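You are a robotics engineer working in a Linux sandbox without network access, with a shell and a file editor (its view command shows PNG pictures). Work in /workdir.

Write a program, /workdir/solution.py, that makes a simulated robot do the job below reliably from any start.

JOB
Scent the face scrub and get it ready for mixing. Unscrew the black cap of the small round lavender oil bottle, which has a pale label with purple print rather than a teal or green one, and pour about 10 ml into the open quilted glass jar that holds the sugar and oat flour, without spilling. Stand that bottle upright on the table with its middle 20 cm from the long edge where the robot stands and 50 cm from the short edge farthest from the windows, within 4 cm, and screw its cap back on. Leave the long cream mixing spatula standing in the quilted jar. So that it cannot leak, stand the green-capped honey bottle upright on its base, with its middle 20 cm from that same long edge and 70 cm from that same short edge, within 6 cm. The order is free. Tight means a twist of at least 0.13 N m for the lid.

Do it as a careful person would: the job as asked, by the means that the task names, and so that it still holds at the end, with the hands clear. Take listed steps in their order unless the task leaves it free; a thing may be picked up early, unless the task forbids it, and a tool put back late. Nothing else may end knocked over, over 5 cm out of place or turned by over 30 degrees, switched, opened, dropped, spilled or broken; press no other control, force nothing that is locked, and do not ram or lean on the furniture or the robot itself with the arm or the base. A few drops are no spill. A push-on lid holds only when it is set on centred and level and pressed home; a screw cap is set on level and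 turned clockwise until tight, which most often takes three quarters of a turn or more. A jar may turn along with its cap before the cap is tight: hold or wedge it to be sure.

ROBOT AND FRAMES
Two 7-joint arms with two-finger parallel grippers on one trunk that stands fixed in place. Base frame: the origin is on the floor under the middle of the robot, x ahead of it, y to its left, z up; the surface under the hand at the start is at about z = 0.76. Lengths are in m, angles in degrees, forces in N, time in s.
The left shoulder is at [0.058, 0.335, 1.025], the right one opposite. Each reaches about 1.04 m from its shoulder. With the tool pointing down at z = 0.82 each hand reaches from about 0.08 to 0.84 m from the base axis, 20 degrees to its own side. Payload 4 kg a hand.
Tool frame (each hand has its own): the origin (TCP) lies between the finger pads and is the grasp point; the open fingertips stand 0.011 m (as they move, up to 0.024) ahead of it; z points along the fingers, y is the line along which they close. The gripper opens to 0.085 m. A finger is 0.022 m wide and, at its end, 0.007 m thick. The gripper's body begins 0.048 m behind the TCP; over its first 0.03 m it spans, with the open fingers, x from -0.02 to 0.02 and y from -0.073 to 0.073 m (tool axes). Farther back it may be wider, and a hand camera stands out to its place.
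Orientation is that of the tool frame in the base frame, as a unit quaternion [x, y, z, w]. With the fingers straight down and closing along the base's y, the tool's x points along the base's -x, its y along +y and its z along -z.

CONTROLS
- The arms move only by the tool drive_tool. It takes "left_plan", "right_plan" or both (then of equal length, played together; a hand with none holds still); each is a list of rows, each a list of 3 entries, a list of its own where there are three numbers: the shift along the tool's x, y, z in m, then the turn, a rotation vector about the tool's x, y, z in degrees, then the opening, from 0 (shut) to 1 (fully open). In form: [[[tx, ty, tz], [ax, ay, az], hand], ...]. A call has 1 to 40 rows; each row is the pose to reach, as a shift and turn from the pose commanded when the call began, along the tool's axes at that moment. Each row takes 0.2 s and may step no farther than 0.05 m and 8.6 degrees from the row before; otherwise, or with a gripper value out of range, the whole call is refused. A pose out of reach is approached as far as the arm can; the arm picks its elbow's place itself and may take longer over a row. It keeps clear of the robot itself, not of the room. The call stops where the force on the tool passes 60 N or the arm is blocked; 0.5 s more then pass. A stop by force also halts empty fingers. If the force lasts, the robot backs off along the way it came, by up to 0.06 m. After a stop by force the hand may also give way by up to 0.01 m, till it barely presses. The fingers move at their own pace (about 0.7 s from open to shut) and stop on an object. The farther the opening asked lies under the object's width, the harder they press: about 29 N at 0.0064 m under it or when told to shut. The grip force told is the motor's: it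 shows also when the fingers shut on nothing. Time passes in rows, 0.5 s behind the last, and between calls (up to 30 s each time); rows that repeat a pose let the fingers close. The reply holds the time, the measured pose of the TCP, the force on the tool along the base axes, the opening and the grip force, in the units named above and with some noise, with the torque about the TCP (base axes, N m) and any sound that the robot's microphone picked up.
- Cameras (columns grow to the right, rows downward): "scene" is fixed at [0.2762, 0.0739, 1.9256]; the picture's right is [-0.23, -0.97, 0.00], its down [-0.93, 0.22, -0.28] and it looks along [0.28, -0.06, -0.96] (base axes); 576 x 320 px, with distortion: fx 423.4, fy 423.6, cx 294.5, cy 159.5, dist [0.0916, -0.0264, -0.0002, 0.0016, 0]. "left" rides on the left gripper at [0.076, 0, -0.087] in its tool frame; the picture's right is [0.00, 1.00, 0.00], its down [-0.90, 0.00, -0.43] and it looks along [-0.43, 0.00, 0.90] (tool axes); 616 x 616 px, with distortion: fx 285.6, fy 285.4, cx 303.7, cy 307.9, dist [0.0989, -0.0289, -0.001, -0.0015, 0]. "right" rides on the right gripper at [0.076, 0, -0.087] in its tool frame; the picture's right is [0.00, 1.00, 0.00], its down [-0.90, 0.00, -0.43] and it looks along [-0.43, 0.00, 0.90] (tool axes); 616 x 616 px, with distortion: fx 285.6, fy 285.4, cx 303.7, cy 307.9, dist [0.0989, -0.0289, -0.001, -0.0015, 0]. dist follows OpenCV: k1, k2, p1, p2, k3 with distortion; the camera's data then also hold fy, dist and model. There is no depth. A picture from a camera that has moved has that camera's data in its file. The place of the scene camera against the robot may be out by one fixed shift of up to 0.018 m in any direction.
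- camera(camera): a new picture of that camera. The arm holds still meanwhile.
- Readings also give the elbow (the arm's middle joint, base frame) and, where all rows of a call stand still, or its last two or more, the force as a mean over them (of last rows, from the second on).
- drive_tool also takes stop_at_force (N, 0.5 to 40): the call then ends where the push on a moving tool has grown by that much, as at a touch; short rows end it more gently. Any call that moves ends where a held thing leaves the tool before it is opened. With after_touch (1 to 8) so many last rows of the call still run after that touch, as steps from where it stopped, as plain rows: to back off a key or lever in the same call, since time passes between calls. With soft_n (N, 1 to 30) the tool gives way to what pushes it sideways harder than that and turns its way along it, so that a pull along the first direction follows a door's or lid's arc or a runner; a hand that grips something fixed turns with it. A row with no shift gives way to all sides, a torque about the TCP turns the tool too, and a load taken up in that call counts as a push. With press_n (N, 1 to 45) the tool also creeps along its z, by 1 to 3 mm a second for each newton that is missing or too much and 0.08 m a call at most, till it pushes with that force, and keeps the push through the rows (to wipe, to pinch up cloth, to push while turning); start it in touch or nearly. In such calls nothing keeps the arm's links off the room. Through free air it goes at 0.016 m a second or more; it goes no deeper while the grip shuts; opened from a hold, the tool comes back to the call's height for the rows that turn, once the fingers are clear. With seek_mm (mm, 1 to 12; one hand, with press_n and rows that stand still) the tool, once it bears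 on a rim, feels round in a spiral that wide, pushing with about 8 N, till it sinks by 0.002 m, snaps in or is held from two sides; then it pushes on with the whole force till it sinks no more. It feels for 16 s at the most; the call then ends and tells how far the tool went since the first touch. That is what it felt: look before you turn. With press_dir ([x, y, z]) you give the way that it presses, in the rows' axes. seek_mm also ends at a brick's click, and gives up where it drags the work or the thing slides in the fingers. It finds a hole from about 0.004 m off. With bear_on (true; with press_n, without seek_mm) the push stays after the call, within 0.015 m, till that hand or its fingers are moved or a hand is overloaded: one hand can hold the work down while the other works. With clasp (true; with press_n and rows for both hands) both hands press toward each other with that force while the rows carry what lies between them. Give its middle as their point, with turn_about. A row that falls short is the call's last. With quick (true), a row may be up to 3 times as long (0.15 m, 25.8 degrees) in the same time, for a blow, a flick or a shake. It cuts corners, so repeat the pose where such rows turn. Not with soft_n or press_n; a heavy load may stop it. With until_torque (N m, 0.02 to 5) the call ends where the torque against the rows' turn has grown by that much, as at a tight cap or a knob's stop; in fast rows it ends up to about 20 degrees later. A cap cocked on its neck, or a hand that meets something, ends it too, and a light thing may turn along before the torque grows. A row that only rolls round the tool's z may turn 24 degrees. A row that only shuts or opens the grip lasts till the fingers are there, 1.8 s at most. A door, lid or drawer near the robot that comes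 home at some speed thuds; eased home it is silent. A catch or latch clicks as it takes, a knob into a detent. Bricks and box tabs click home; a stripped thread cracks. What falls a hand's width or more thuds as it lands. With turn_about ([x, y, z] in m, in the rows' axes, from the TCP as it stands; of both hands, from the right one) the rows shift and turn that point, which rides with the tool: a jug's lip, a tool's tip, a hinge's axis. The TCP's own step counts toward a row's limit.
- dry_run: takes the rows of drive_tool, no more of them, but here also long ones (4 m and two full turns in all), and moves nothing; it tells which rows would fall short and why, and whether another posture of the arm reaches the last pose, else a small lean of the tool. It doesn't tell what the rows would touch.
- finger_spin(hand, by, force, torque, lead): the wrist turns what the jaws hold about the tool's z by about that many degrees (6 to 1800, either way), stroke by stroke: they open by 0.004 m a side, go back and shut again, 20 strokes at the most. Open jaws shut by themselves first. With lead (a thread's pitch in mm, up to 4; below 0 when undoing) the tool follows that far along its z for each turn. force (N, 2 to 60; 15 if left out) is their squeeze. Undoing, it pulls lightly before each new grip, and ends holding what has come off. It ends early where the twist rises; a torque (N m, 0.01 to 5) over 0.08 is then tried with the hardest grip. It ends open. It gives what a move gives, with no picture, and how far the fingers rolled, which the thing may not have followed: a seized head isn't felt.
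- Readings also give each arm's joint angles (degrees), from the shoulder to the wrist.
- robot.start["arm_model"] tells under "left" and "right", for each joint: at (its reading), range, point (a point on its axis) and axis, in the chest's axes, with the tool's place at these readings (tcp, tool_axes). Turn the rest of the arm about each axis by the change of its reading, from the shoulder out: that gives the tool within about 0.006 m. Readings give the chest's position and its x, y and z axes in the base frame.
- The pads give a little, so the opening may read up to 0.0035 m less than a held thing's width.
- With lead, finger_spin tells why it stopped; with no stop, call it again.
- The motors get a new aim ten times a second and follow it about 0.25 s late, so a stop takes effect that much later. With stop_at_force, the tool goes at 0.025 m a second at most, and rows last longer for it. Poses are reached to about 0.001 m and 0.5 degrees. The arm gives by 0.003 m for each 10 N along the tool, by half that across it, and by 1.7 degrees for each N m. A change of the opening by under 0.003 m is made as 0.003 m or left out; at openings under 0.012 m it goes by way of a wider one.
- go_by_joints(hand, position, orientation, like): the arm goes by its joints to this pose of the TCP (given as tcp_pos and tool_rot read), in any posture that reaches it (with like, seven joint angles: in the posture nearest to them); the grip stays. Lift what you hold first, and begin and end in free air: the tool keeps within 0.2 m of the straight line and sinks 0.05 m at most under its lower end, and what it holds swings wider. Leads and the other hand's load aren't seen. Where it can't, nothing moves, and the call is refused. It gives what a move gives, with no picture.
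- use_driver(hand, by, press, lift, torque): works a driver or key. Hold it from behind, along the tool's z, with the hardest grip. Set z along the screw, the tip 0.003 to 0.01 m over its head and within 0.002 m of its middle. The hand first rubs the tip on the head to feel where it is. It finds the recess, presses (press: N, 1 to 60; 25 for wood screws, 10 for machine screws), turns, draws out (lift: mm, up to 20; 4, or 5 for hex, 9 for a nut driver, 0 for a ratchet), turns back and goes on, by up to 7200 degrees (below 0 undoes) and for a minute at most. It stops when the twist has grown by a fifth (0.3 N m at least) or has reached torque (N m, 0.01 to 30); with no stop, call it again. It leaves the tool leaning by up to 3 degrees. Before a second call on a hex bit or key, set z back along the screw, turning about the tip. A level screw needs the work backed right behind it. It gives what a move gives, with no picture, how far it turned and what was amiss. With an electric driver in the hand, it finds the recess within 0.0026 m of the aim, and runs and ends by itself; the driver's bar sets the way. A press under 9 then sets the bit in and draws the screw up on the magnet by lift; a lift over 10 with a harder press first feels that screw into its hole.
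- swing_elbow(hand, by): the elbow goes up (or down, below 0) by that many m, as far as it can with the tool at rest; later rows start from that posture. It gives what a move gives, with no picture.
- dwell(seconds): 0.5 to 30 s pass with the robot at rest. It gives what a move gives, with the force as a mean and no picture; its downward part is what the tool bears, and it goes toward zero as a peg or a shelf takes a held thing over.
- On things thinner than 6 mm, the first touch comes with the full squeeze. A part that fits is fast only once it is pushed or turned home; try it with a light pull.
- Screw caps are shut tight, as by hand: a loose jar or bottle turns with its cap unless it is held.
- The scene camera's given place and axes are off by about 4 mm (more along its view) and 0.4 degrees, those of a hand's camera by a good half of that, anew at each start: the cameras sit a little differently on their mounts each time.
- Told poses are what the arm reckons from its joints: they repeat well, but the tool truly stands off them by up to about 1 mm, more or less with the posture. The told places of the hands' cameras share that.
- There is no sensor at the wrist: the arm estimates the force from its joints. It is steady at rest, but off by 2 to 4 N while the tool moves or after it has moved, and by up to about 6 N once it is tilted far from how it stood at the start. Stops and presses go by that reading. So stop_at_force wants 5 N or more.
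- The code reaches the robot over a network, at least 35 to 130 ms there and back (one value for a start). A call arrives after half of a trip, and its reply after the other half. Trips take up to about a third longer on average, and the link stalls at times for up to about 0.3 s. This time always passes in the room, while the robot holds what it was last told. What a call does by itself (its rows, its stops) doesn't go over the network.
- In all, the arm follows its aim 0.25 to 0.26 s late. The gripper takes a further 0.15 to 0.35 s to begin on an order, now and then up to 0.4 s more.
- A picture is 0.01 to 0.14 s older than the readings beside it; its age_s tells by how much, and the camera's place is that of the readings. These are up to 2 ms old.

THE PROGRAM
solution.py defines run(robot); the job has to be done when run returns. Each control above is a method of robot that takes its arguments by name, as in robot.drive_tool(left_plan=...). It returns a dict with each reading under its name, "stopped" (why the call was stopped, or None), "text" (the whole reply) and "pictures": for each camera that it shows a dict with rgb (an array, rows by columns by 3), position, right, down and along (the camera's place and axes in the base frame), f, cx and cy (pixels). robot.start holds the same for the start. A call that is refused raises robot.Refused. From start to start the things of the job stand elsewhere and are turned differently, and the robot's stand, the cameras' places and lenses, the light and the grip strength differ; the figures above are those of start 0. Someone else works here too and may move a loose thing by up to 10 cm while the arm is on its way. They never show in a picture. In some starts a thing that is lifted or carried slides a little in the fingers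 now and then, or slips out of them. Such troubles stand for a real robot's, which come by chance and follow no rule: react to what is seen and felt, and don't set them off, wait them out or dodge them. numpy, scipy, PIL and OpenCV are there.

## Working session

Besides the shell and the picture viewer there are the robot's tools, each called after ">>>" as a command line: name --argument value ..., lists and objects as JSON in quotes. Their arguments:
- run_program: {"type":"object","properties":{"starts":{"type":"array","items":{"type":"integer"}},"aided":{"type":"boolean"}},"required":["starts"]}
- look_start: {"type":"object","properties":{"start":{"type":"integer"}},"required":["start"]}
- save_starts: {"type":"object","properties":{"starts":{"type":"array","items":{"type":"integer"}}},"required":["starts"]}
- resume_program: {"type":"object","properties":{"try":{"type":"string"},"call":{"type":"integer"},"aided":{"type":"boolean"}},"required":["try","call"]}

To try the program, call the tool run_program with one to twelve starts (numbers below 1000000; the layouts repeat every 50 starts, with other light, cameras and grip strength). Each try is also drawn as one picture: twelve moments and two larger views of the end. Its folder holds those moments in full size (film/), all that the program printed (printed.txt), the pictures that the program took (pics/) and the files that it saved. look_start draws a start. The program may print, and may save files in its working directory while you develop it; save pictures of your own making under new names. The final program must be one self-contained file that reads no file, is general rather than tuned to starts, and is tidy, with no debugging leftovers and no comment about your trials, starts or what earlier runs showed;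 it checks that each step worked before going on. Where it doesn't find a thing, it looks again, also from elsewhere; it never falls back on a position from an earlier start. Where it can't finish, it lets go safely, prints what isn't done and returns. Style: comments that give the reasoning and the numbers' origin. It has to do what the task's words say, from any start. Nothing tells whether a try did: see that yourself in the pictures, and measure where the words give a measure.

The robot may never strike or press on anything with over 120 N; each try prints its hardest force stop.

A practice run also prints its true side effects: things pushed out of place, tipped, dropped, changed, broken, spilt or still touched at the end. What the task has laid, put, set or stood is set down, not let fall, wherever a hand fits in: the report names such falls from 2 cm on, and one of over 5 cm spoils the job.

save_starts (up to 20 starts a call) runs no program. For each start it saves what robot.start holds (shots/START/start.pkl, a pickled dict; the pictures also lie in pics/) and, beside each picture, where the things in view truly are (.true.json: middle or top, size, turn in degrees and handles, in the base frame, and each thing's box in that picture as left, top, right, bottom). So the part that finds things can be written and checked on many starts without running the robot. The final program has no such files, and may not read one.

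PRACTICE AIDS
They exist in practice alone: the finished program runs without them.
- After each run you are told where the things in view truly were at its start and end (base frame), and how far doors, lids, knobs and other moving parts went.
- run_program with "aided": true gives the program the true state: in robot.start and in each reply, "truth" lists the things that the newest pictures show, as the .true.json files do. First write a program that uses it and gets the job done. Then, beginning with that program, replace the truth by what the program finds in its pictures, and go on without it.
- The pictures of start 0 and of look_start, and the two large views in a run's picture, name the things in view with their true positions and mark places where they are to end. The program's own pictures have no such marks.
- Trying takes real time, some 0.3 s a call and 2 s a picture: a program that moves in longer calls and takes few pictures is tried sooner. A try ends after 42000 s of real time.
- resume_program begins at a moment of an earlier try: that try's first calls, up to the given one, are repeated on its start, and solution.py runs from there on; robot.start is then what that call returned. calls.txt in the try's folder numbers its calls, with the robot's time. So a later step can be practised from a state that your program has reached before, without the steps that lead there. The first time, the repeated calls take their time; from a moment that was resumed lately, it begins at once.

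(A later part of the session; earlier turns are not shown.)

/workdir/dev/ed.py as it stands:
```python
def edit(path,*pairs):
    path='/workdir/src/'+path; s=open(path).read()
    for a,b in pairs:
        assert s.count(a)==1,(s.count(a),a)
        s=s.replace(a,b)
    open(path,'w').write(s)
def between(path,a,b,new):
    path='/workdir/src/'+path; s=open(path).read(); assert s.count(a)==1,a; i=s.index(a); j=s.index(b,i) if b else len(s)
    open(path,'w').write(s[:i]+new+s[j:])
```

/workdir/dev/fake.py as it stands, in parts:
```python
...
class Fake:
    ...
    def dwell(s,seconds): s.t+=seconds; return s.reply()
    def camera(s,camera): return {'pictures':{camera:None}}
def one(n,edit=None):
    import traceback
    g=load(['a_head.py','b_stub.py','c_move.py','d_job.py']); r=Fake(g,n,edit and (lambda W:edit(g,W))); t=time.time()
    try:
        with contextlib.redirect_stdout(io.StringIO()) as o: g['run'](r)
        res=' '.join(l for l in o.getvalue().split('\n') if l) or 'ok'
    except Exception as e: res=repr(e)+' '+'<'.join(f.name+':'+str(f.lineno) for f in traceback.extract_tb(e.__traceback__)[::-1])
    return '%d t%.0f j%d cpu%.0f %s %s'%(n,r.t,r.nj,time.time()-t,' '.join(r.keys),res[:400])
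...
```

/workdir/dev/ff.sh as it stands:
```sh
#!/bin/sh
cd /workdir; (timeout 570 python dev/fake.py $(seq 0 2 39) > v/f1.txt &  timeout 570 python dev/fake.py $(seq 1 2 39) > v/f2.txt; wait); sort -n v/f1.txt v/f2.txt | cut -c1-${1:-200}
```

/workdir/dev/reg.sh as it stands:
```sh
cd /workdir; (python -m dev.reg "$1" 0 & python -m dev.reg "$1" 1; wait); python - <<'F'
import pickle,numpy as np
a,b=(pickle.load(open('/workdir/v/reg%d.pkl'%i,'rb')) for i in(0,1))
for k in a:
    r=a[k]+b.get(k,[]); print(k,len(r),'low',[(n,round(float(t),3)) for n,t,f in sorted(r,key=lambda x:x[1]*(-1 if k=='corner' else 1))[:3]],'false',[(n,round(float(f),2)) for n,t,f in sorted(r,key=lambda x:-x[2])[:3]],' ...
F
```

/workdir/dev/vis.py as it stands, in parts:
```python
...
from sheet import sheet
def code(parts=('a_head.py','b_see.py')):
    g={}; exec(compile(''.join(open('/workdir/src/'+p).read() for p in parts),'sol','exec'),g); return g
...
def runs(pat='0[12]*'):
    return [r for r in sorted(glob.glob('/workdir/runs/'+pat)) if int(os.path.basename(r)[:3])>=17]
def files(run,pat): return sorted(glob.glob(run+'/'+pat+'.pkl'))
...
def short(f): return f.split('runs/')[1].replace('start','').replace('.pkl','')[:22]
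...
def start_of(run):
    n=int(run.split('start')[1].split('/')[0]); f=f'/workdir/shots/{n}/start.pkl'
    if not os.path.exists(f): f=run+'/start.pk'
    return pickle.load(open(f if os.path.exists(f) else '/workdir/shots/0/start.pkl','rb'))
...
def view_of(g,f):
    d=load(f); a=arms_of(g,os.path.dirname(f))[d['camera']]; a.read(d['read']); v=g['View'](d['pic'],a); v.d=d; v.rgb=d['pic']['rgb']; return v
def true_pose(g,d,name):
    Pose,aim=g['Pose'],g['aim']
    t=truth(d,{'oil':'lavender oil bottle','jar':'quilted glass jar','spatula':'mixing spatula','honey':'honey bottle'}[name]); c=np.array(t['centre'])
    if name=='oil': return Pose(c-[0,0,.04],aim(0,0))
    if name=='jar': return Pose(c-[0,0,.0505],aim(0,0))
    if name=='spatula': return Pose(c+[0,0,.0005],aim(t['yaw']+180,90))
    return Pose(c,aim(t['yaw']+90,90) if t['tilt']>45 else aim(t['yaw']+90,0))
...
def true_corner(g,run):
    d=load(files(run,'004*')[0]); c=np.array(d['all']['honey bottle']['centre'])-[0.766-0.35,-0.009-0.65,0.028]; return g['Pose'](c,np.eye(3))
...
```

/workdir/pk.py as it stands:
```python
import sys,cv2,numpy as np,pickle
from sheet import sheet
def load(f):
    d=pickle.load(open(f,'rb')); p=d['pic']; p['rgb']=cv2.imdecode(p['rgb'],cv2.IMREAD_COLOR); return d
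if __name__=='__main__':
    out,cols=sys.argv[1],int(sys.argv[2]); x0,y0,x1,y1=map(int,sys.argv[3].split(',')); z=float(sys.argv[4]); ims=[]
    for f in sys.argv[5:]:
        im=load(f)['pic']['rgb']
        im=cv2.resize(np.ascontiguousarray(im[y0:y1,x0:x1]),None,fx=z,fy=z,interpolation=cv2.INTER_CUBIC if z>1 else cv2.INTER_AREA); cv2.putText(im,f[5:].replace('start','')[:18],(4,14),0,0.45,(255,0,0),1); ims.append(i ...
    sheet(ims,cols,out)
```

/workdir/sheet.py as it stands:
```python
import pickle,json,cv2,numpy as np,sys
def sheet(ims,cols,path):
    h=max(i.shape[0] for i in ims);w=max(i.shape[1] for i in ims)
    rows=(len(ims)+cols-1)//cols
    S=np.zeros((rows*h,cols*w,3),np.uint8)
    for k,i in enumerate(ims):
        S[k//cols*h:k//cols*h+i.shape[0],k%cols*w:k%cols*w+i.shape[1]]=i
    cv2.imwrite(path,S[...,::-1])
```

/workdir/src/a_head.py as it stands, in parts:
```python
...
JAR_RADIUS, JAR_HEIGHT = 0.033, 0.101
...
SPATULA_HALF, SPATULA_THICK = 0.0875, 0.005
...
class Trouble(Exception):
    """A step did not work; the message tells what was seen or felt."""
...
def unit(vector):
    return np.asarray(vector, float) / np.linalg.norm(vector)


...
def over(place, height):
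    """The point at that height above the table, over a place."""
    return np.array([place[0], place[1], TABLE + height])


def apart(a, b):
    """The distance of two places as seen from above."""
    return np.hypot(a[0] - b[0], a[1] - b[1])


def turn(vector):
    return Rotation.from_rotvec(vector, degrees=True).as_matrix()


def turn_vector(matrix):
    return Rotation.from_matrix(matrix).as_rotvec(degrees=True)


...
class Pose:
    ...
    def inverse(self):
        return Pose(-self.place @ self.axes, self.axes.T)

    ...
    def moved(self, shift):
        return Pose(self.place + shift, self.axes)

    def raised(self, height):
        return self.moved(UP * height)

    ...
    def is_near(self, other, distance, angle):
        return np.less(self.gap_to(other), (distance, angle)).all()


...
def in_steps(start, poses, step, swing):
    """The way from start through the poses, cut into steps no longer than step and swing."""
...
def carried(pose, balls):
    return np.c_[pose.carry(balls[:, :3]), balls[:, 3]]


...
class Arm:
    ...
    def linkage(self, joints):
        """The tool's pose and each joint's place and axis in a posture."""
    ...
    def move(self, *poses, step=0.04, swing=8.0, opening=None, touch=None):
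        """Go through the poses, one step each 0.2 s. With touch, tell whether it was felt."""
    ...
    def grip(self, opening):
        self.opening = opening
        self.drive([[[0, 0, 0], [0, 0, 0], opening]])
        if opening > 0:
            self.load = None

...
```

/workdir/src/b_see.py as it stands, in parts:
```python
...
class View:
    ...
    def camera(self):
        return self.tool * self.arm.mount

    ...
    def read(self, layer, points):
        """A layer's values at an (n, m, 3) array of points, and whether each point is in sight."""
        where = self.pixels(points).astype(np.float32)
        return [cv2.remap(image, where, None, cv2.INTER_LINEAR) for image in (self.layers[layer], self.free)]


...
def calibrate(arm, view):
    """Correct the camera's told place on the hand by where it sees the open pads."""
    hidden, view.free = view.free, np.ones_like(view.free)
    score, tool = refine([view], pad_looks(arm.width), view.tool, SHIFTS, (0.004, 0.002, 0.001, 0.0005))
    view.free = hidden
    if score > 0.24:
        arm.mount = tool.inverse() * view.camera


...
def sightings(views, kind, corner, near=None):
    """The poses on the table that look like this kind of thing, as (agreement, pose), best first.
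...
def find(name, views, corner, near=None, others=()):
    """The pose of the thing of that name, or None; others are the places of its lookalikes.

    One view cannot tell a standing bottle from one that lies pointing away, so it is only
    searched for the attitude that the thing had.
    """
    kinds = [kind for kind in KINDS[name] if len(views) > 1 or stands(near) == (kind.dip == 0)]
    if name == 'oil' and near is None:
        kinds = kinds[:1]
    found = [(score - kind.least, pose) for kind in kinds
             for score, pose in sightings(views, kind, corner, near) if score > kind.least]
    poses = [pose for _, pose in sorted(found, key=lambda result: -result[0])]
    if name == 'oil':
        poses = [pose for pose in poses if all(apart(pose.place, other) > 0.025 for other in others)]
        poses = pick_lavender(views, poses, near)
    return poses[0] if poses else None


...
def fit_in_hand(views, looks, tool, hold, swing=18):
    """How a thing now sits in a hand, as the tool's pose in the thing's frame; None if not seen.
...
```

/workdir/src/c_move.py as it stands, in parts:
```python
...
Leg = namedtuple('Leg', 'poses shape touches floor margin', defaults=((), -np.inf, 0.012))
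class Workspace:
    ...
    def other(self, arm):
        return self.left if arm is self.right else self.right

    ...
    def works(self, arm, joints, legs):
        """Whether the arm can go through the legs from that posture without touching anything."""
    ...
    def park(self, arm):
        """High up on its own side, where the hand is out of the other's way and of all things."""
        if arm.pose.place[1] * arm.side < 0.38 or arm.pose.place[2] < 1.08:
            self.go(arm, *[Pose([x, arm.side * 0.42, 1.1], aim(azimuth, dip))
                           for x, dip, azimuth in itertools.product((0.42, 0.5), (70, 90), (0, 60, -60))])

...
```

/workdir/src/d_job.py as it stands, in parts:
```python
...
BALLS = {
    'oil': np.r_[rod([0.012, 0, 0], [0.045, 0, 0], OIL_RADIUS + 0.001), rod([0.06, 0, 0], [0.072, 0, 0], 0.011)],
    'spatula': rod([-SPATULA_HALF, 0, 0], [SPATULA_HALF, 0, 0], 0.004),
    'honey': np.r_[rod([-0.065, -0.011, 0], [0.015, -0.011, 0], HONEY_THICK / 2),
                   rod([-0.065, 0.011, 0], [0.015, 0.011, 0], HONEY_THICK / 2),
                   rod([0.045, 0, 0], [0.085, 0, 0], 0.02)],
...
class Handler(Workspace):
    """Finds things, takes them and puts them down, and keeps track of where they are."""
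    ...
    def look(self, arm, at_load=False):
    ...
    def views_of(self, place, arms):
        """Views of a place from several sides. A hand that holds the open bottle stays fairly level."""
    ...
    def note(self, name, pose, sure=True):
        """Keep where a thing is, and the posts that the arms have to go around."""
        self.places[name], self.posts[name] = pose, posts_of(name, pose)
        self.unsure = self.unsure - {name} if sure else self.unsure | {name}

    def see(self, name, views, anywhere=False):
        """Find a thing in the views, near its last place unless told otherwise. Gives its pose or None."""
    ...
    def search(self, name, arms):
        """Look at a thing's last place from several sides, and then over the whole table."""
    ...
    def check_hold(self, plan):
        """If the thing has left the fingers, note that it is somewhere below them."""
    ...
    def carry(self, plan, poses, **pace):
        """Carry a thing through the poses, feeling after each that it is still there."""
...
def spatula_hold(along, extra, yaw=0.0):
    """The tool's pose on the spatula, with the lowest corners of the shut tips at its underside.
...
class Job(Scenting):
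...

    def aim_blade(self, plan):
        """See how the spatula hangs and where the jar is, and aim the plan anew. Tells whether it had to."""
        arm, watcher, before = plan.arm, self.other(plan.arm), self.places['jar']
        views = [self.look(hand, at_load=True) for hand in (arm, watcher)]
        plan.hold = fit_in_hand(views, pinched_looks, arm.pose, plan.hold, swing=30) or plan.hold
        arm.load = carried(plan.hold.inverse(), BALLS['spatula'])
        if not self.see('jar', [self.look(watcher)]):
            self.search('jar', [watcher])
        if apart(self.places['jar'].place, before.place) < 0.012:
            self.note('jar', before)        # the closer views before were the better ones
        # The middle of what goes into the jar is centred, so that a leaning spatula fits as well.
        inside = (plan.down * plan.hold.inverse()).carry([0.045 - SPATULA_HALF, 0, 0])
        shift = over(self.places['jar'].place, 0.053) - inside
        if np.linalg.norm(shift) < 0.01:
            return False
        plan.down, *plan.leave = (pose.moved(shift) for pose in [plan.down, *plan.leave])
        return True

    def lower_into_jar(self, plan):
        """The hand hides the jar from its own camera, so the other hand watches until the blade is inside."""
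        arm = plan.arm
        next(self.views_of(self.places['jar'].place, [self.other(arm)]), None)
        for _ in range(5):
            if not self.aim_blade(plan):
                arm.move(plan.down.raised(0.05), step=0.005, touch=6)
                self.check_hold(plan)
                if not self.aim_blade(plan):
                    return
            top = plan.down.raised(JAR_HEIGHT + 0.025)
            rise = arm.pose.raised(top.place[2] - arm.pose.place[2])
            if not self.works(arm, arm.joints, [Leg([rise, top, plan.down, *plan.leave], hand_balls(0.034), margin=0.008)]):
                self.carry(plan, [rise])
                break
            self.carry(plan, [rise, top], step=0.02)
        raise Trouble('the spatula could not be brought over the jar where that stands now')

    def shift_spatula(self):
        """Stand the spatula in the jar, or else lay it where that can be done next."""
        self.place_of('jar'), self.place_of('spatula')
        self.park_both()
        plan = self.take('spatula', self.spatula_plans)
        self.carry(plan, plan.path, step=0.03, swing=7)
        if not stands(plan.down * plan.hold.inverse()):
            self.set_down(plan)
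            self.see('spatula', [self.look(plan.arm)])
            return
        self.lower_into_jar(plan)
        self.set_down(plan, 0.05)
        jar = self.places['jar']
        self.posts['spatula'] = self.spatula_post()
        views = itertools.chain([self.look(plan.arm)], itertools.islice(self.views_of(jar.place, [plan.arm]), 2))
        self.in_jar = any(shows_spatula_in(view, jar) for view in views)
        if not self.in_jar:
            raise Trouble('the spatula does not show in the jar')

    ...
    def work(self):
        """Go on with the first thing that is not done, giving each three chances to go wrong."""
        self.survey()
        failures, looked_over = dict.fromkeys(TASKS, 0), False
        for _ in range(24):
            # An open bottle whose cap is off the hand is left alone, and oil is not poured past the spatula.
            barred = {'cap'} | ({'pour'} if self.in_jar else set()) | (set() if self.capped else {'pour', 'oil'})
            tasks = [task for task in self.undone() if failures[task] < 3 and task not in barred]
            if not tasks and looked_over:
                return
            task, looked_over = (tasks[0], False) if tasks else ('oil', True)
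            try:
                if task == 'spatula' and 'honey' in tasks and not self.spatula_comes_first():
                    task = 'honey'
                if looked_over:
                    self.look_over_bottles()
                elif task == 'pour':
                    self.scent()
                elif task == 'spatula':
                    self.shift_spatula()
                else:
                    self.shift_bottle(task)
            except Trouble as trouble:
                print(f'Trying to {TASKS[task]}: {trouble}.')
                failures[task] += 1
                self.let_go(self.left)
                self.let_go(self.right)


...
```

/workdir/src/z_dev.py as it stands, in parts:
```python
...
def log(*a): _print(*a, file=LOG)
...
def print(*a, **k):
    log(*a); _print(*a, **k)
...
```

```bash
cd /workdir && cat > t.py <<'E'
from dev.vis import *
g=code(); R=[]
for run in runs('0[12]*'):
    st=start_of(run); fs=files(run,'00[1-4]*')
    if len(fs)<4 or 'look' not in fs[0]: continue
    res=[]
    for f in fs:
        d=load(f); a=g['Arm'](SimpleNamespace(start=st),d['camera']); a.read(d['read']); v=g['View'](d['pic'],a); v.free[:]=1
        s,tool=g['refine']([v],g['pad_looks'](a.width),v.tool,g['SHIFTS'],(0.004,0.002,0.001,0.0005)); res.append((s,(v.tool.inverse()*tool).place*1000))
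    for i in(0,2): R.append((res[i+1][0],res[i][0],np.abs(res[i][1]-res[i+1][1]).max(),short(fs[i+1]),res[i+1][1].round(1)))
R.sort(key=lambda r:r[0]); print(len(R))
for r in R[:8]: print('%.2f other %.2f diff %.1f'%r[:3],*r[3:])
print(np.percentile([r[2] for r in R],[50,75,90,100]),np.percentile([r[1] for r in R],[0,10,50,90]))
E
python t.py; python pk.py v/a.png 3 0,0,616,616 0.7 runs/025_start62/002*.pkl runs/025_start86/058*.pkl runs/025_start86/057*.pkl; grep -n "^#1[6-9][0-9] \|FIND" runs/025_start86/log.txt | awk -F: '$1>225' | sed 's/lav\[[^]]*\] y[-0-9]* t[0-9]* //; s/qui\[[^]]*\] y[-0-9]* t[0-9]* //; s/mix\[[^]]*\] y[-0-9]* t[0-9]* //' | cut -c1-120 | head -40
```

```text
100
0.18 other 0.17 diff 1.4 025_62/002_look_from_r [-4.  -0.2  4.3]
0.21 other 0.17 diff 4.7 020_12/002_outlook_r [-2.3 -0.6  2.4]
0.25 other 0.22 diff 0.9 025_57/002_look_from_r [-2.   0.4  1. ]
0.26 other 0.20 diff 0.9 024_17/002_look_from_r [-3.4 -1.   3.2]
0.27 other 0.06 diff 9.3 024_21/002_look_from_r [-1.2 -0.6  1.8]
0.27 other 0.21 diff 0.9 025_67/002_look_from_r [-1.6  1.  -2.4]
0.28 other 0.13 diff 7.8 020_10/004_outlook_l [ 0.4 -0.2 -2.8]
0.28 other 0.13 diff 7.5 024_10/004_look_from_l [ 0.4 -0.2 -3. ]
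[ 4.09949577  9.29840891 11.90067767 23.39953846] [0.05567725 0.10107466 0.15298521 0.21961006]
226:#169 pic 058_take_r hon[0.548,-0.001,0.788] y-1 t90
227:    FIND honey n1 NONE 0.2s
228:#170 t368 drive r move<travel<try_to_go<look_from p[0.4157, -0.089, 1.0193] w0.0853 F[-0.6, 0.6, -1.7] q[-50, 11, -9
229:#171 pic 059_look_from_r hon[0.548,-0.001,0.788] y-1 t90
230:#172 t371 drive r move<travel<try_to_go<go p[0.4195, -0.4209, 1.0994] w0.0853 F[-1.3, -0.2, 0.3] q[-95, 33, -115, 10
231:#173 t374 drive l move<travel<try_to_go<look_from p[0.4153, 0.0898, 1.019] w0.0471 F[1.8, 0.8, 0.4] q[17, -1, -16, 1
232:#174 pic 060_look_from_l hon[0.548,-0.001,0.788] y-1 t90
233:    FIND honey n2 [0.55, -0.001, 0.788] up0 err[2, 0, 0] 1.1s
234:#175 t379 drive r move<travel<take<shift_bottle p[0.5502, 0.0261, 0.8718] w0.0853 F[-1.5, 1.2, 1.8] q[29, 70, -58, 4
235:#176 pic 061_take_r hon[0.548,-0.001,0.788] y-1 t90
236:    FIND honey n1 NONE 0.2s
237:#177 t382 drive l move<travel<try_to_go<go p[0.4221, 0.4212, 1.0989] w0.0471 F[1.8, 0.7, -2.3] q[-4, -6, 14, 105, -6
238:#178 t386 drive r move<travel<try_to_go<look_from p[0.416, -0.0901, 1.019] w0.0853 F[-0.7, -1.0, -0.2] q[-45, 21, -9
239:#179 pic 062_look_from_r hon[0.548,-0.001,0.788] y-1 t90
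240:#180 t389 drive r move<travel<try_to_go<go p[0.4195, -0.4203, 1.1006] w0.0853 F[-0.9, 0.8, -1.2] q[-87, 40, -119, 10
241:#181 t392 drive l move<travel<try_to_go<look_from p[0.4171, 0.0892, 1.0193] w0.0471 F[2.4, 2.4, 1.5] q[16, -1, -17, 
242:#182 pic 063_look_from_l hon[0.548,-0.001,0.788] y-1 t90
243:    FIND honey n2 [0.55, -0.001, 0.788] up0 err[2, 0, 0] 1.3s
244:#183 t397 drive r move<travel<take<shift_bottle p[0.55, 0.0286, 0.8727] w0.0853 F[-1.4, 2.8, 1.3] q[28, 72, -66, 39,
245:#184 pic 064_take_r hon[0.548,-0.001,0.788] y-1 t90
246:    FIND honey n1 NONE 0.2s
247:#185 t401 drive l move<travel<try_to_go<go p[0.42, 0.419, 1.0984] w0.0471 F[-0.4, 1.0, -0.8] q[-5, -6, 14, 106, -6, 
248:#186 t404 drive r move<travel<try_to_go<look_from p[0.4168, -0.0911, 1.0192] w0.0853 F[-1.3, -0.9, -0.6] q[-44, 26, 
249:#187 pic 065_look_from_r hon[0.548,-0.001,0.788] y-1 t90
250:#188 t406 drive r move<travel<try_to_go<go p[0.4207, -0.4203, 1.1005] w0.0853 F[-1.1, 0.1, -0.7] q[-85, 43, -120, 10
251:#189 t410 drive l move<travel<try_to_go<look_from p[0.4177, 0.0901, 1.0193] w0.0471 F[3.7, 0.3, 0.3] q[16, -1, -17, 
252:#190 pic 066_look_from_l hon[0.548,-0.001,0.788] y-1 t90
253:    FIND honey n2 [0.55, -0.001, 0.788] up0 err[2, 0, 0] 1.3s
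254:#191 t416 drive r move<travel<take<shift_bottle p[0.5515, 0.0256, 0.8702] w0.0853 F[-1.4, 1.8, 0.8] q[28, 73, -68, 4
255:#192 pic 067_take_r hon[0.548,-0.001,0.788] y-1 t90
256:    FIND honey n1 [0.548, -0.001, 0.788] up0 err[0, 0, 0] 0.3s
257:#193 t417 drive r move<take<shift_bottle<work p[0.5476, 0.0294, 0.8729] w0.0853 F[-1.3, 0.6, 1.3] q[28, 73, -68, 39,
258:#194 t421 drive r move<descend<take<shift_bottle p[0.5481, -0.0022, 0.7925] w0.0853 F[-1.8, 1.8, 0.8] q[22, 76, -65,
259:#195 pic 068_take_r hon[0.548,-0.001,0.788] y-1 t90
261:#196 t423 drive r grip<take<shift_bottle<work p[0.5481, -0.0019, 0.793] w0.0741 F[-1.3, 2.3, 1.3] q[22, 76, -65, 53,
262:#197 t424 drive r move<carry<shift_bottle<work p[0.5484, -0.0013, 0.8233] w0.0735 F[-1.1, 2.1, -2.5] q[22, 74, -66, 
263:#198 pic 069_check_hold_r hon[0.548,0.0,0.818] y-1 t90
265:#199 t425 drive r move<carry<shift_bottle<work p[0.5474, -0.0021, 0.8221] w0.0735 F[-1.7, 2.2, -1.5] q[22, 73, -65, 
283:    FIND honey n1 [0.547, -0.003, 0.849] up1 err[-1, -2, 0] 0.4s
291:    FIND oil n2 [0.549, 0.199, 0.76] up1 err[-1, 0, 0] 0.8s
```

View /workdir/v/a.png

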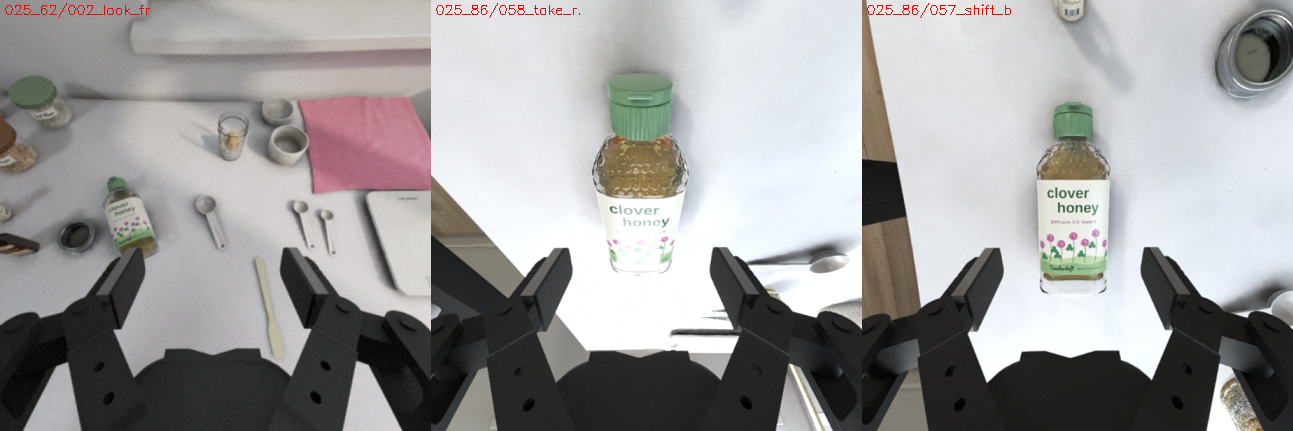

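```bash
cd /workdir && python - <<'E'
from dev.ed import *
edit('b_see.py',("    if score > 0.24:\n","    if score > 0.14:\n"),
("""    found = [(score - kind.least, pose) for kind in kinds
             for score, pose in sightings(views, kind, corner, near) if score > kind.least]
""","""    # Glare may spoil a mark, so less is asked of a match just where the thing was seen before.
    found = [(score - kind.least, pose) for kind in kinds for score, pose in sightings(views, kind, corner, near)
             if score > kind.least * (0.7 if near and pose.is_near(near, 0.012, 10) else 1)]
"""))
between('d_job.py','    def aim_blade(','    def shift_spatula(','''    def aim_blade(self, plan):
        """See where the jar is now and aim the blade into it. Tells whether the plan had to change."""
        watcher, before = self.other(plan.arm), self.places['jar']
        if not self.see('jar', [self.look(watcher)]):
            self.search('jar', [watcher])
        if apart(self.places['jar'].place, before.place) < 0.012:
            self.note('jar', before)        # the closer views before were the better ones
        # The middle of what goes into the jar is centred, so that a leaning spatula fits as well.
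        inside = (plan.down * plan.hold.inverse()).carry([0.045 - SPATULA_HALF, 0, 0])
        shift = over(self.places['jar'].place, 0.053) - inside
        if np.linalg.norm(shift) < 0.01:
            return False
        plan.down, *plan.leave = (pose.moved(shift) for pose in [plan.down, *plan.leave])
        return True

    def watch(self, plan):
        """Bring the free hand to see the jar, out of the way of the hand that is to go down to it."""
        swept = np.concatenate([carried(pose, plan.empty) for pose in (plan.arm.pose, plan.leave[-1])])
        self.posts['hand'] = np.c_[swept[:, [0, 1, 3]], swept[:, 2] + swept[:, 3]]
        try:
            next(self.views_of(self.places['jar'].place, [self.other(plan.arm)]), None)
        finally:
            del self.posts['hand']

    def lower_into_jar(self, plan):
        """The hand hides the jar from its own camera, so the other hand watches until the blade is inside."""
        arm, watcher = plan.arm, self.other(plan.arm)
        for _ in range(5):
            self.watch(plan)
            views = [self.look(hand, at_load=True) for hand in (arm, watcher)]
            plan.hold = fit_in_hand(views, pinched_looks, arm.pose, plan.hold, swing=30) or plan.hold
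            arm.load = carried(plan.hold.inverse(), BALLS['spatula'])
            if not self.aim_blade(plan):
                arm.move(plan.down.raised(0.05), step=0.005, touch=6)
                self.check_hold(plan)
                if not self.aim_blade(plan):
                    return
            top = plan.down.raised(JAR_HEIGHT + 0.025)
            self.carry(plan, [arm.pose.raised(top.place[2] - arm.pose.place[2])], step=0.02)
            self.park(watcher)
            if not self.works(arm, arm.joints, [Leg([top, plan.down, *plan.leave], plan.empty, margin=0.004)]):
                break
            self.carry(plan, [top], step=0.02)
        raise Trouble('the spatula could not be brought over the jar where that stands now')

''')
edit('d_job.py',("giving each three chances to go wrong","giving each five chances to go wrong"),("failures[task] < 3","failures[task] < 5"),("for _ in range(24):","for _ in range(30):"))
E
cat > t.py <<'E'
from dev.vis import *
g=code(); run='/workdir/runs/025_start86'
for tag in('058','061','064'):
    v=view_of(g,files(run,tag+'*')[0]); T=true_pose(g,v.d,'honey'); print([(round(s,2),p.is_near(T,0.012,10)) for s,p in g['sightings']([v],g['KINDS']['honey'][0],true_corner(g,run),T)[:3]])
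E
python t.py; python - <<'E'
s=open('/workdir/dev/fake.py').read()
if 'watch' not in s:
    s=s.replace("    def camera(s,camera): return","    def camera(s,camera):\n        f=sys._getframe(2)\n        if f.f_code.co_name=='aim_blade' and s.A[camera].linkage(s.q[camera])[0].place[2]>1.09: s.keys.append('NOWATCH')\n        return")
    open('/workdir/dev/fake.py','w').write(s)
E
sh dev/ff.sh 170 | awk '{ if ($NF!="ok" || /NOWATCH/) print; else n++ } END {print n" ok"}'
```

```text
[(np.float64(0.55), np.True_), (np.float64(0.17), np.False_), (np.float64(0.12), np.False_)]
[(np.float64(0.57), np.True_), (np.float64(0.21), np.False_), (np.float64(0.1), np.False_)]
[(np.float64(0.57), np.True_), (np.float64(0.2), np.False_), (np.float64(0.11), np.False_)]
40 ok
```

```bash
cd /workdir; for r in 022 023 024 025; do for d in runs/${r}_*; do echo "$d $(stat -c %y $d/001*.pkl | cut -c6-16) -> $(stat -c %y $d/log.txt | cut -c6-16) film $(stat -c %y $d/film.png | cut -c6-16)"; done; done; stat -c '%n %y' src_old3 dev/reg.sh | cut -c1-40
```

```text
runs/022_start2 01-01 22:39 -> 01-01 23:04 film 01-01 00:00
runs/023_start0 01-01 23:20 -> 01-02 00:02 film 01-01 00:00
runs/023_start1 01-01 23:20 -> 01-01 23:39 film 01-01 00:00
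runs/023_start2 01-01 23:20 -> 01-02 00:25 film 01-01 00:00
runs/023_start9 01-01 23:20 -> 01-01 23:51 film 01-01 00:00
runs/024_start10 01-02 00:46 -> 01-02 02:46 film 01-01 00:00
runs/024_start11 01-02 00:45 -> 01-02 05:16 film 01-01 00:00
runs/024_start16 01-02 00:46 -> 01-02 02:43 film 01-01 00:00
runs/024_start17 01-02 00:46 -> 01-02 02:55 film 01-01 00:00
runs/024_start21 01-02 00:46 -> 01-02 02:51 film 01-01 00:00
runs/024_start23 01-02 00:45 -> 01-02 02:36 film 01-01 00:00
runs/024_start29 01-02 00:46 -> 01-02 02:40 film 01-01 00:00
runs/024_start3 01-02 00:45 -> 01-02 02:31 film 01-01 00:00
runs/024_start33 01-02 00:46 -> 01-02 02:42 film 01-01 00:00
runs/024_start36 01-02 00:46 -> 01-02 02:57 film 01-01 00:00
runs/024_start4 01-02 00:45 -> 01-02 02:25 film 01-01 00:00
runs/024_start5 01-02 00:45 -> 01-02 02:46 film 01-01 00:00
runs/025_start11 01-02 05:34 -> 01-02 07:49 film 01-01 00:00
runs/025_start56 01-02 05:33 -> 01-02 08:04 film 01-01 00:00
runs/025_start57 01-02 05:33 -> 01-02 07:34 film 01-01 00:00
runs/025_start58 01-02 05:32 -> 01-02 07:55 film 01-01 00:00
runs/025_start62 01-02 05:32 -> 01-02 08:00 film 01-01 00:00
runs/025_start63 01-02 05:33 -> 01-02 07:43 film 01-01 00:00
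runs/025_start64 01-02 05:32 -> 01-02 07:39 film 01-01 00:00
runs/025_start65 01-02 05:32 -> 01-02 07:51 film 01-01 00:00
runs/025_start67 01-02 05:33 -> 01-02 07:44 film 01-01 00:00
runs/025_start68 01-02 05:33 -> 01-02 07:48 film 01-01 00:00
runs/025_start69 01-02 05:32 -> 01-02 07:53 film 01-01 00:00
runs/025_start86 01-02 05:34 -> 01-02 08:20 film 01-01 00:00
src_old3 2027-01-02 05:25:24.480415133 +
dev/reg.sh 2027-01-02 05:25:24.484238306
```

```bash
cd /workdir && cat > src/y_drill.py <<'E'


# ======================= drills: drop or mis-grip a thing on purpose to practise the recovery
import os
START = int(os.getcwd().split('start')[-1])
DRILL = {100: ('oil', 1, 0.0), 101: ('oil', 1, 0.55), 102: ('oil', 2, 0.0), 103: ('oil', 2, 0.6),
         104: ('honey', 1, 0.3), 105: ('honey', 4, 0.5), 106: ('honey', 5, 0.6),
         107: ('spatula', 'skew', 20), 108: ('spatula', 'skew', -18), 109: ('spatula', -1, 0.5)}.get(START)
if DRILL:
    _undone, _carry, COUNT = Job.undone, Handler.carry, [0]
    Job.undone = lambda self: [t for t in _undone(self) if t == DRILL[0]]
    def carry(self, plan, poses, **pace):
        arm = plan.arm
        if DRILL[1] == 'skew':
            if not COUNT[0]:        # turn the hand about the pinch while the blade or handle lies on the table
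                COUNT[0] = 1; arm.grip(0.3); load = plan.load
                arm.move(plan.grasp * plan.hold.inverse() * spatula_hold(0.05, 15 + DRILL[2]).moved([0, 0, -0.001]))
                arm.grip(0); arm.load = load
            return _carry(self, plan, poses, **pace)
        for k, pose in enumerate(poses):
            if COUNT[0] == DRILL[1] or DRILL[1] == -1 and k == len(poses) - 1 and COUNT[0] < 100:
                way = in_steps(arm.pose, [pose], np.inf, np.inf) ; a = arm.pose
                mid = lambda s: Pose(a.place + (pose.place - a.place) * s, turn(turn_vector(pose.axes @ a.axes.T) * s) @ a.axes)
                if DRILL[2]: arm.move(mid(DRILL[2]), **pace)
                log('DRILL drop'); arm.move(arm.pose.moved(unit(pose.place - a.place) * 0.02 * [1, 1, 0]), step=0.007, opening=min(1, arm.width / 0.085 + 0.3))
                self.robot.dwell(seconds=0.5); arm.grip(0); COUNT[0] = 100; self.check_hold(plan)
            COUNT[0] += 1
            _carry(self, plan, [pose], **pace)
    Handler.carry = carry
E
cat src/build.sh; cd src && cat a_head.py b_see.py c_move.py d_job.py z_dev.py y_drill.py > ../solution.py; cd ..; python -c "import ast;ast.parse(open('solution.py').read())"; mkdir -p /tmp/x_start107 && cd /tmp/x_start107 && python -c "
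exec(open('/workdir/solution.py').read()); print(DRILL)"
```

```text
#!/bin/sh
cd /workdir/src; cat a_head.py b_see.py c_move.py d_job.py z_dev.py > ../solution.py
('spatula', 'skew', 20)
```

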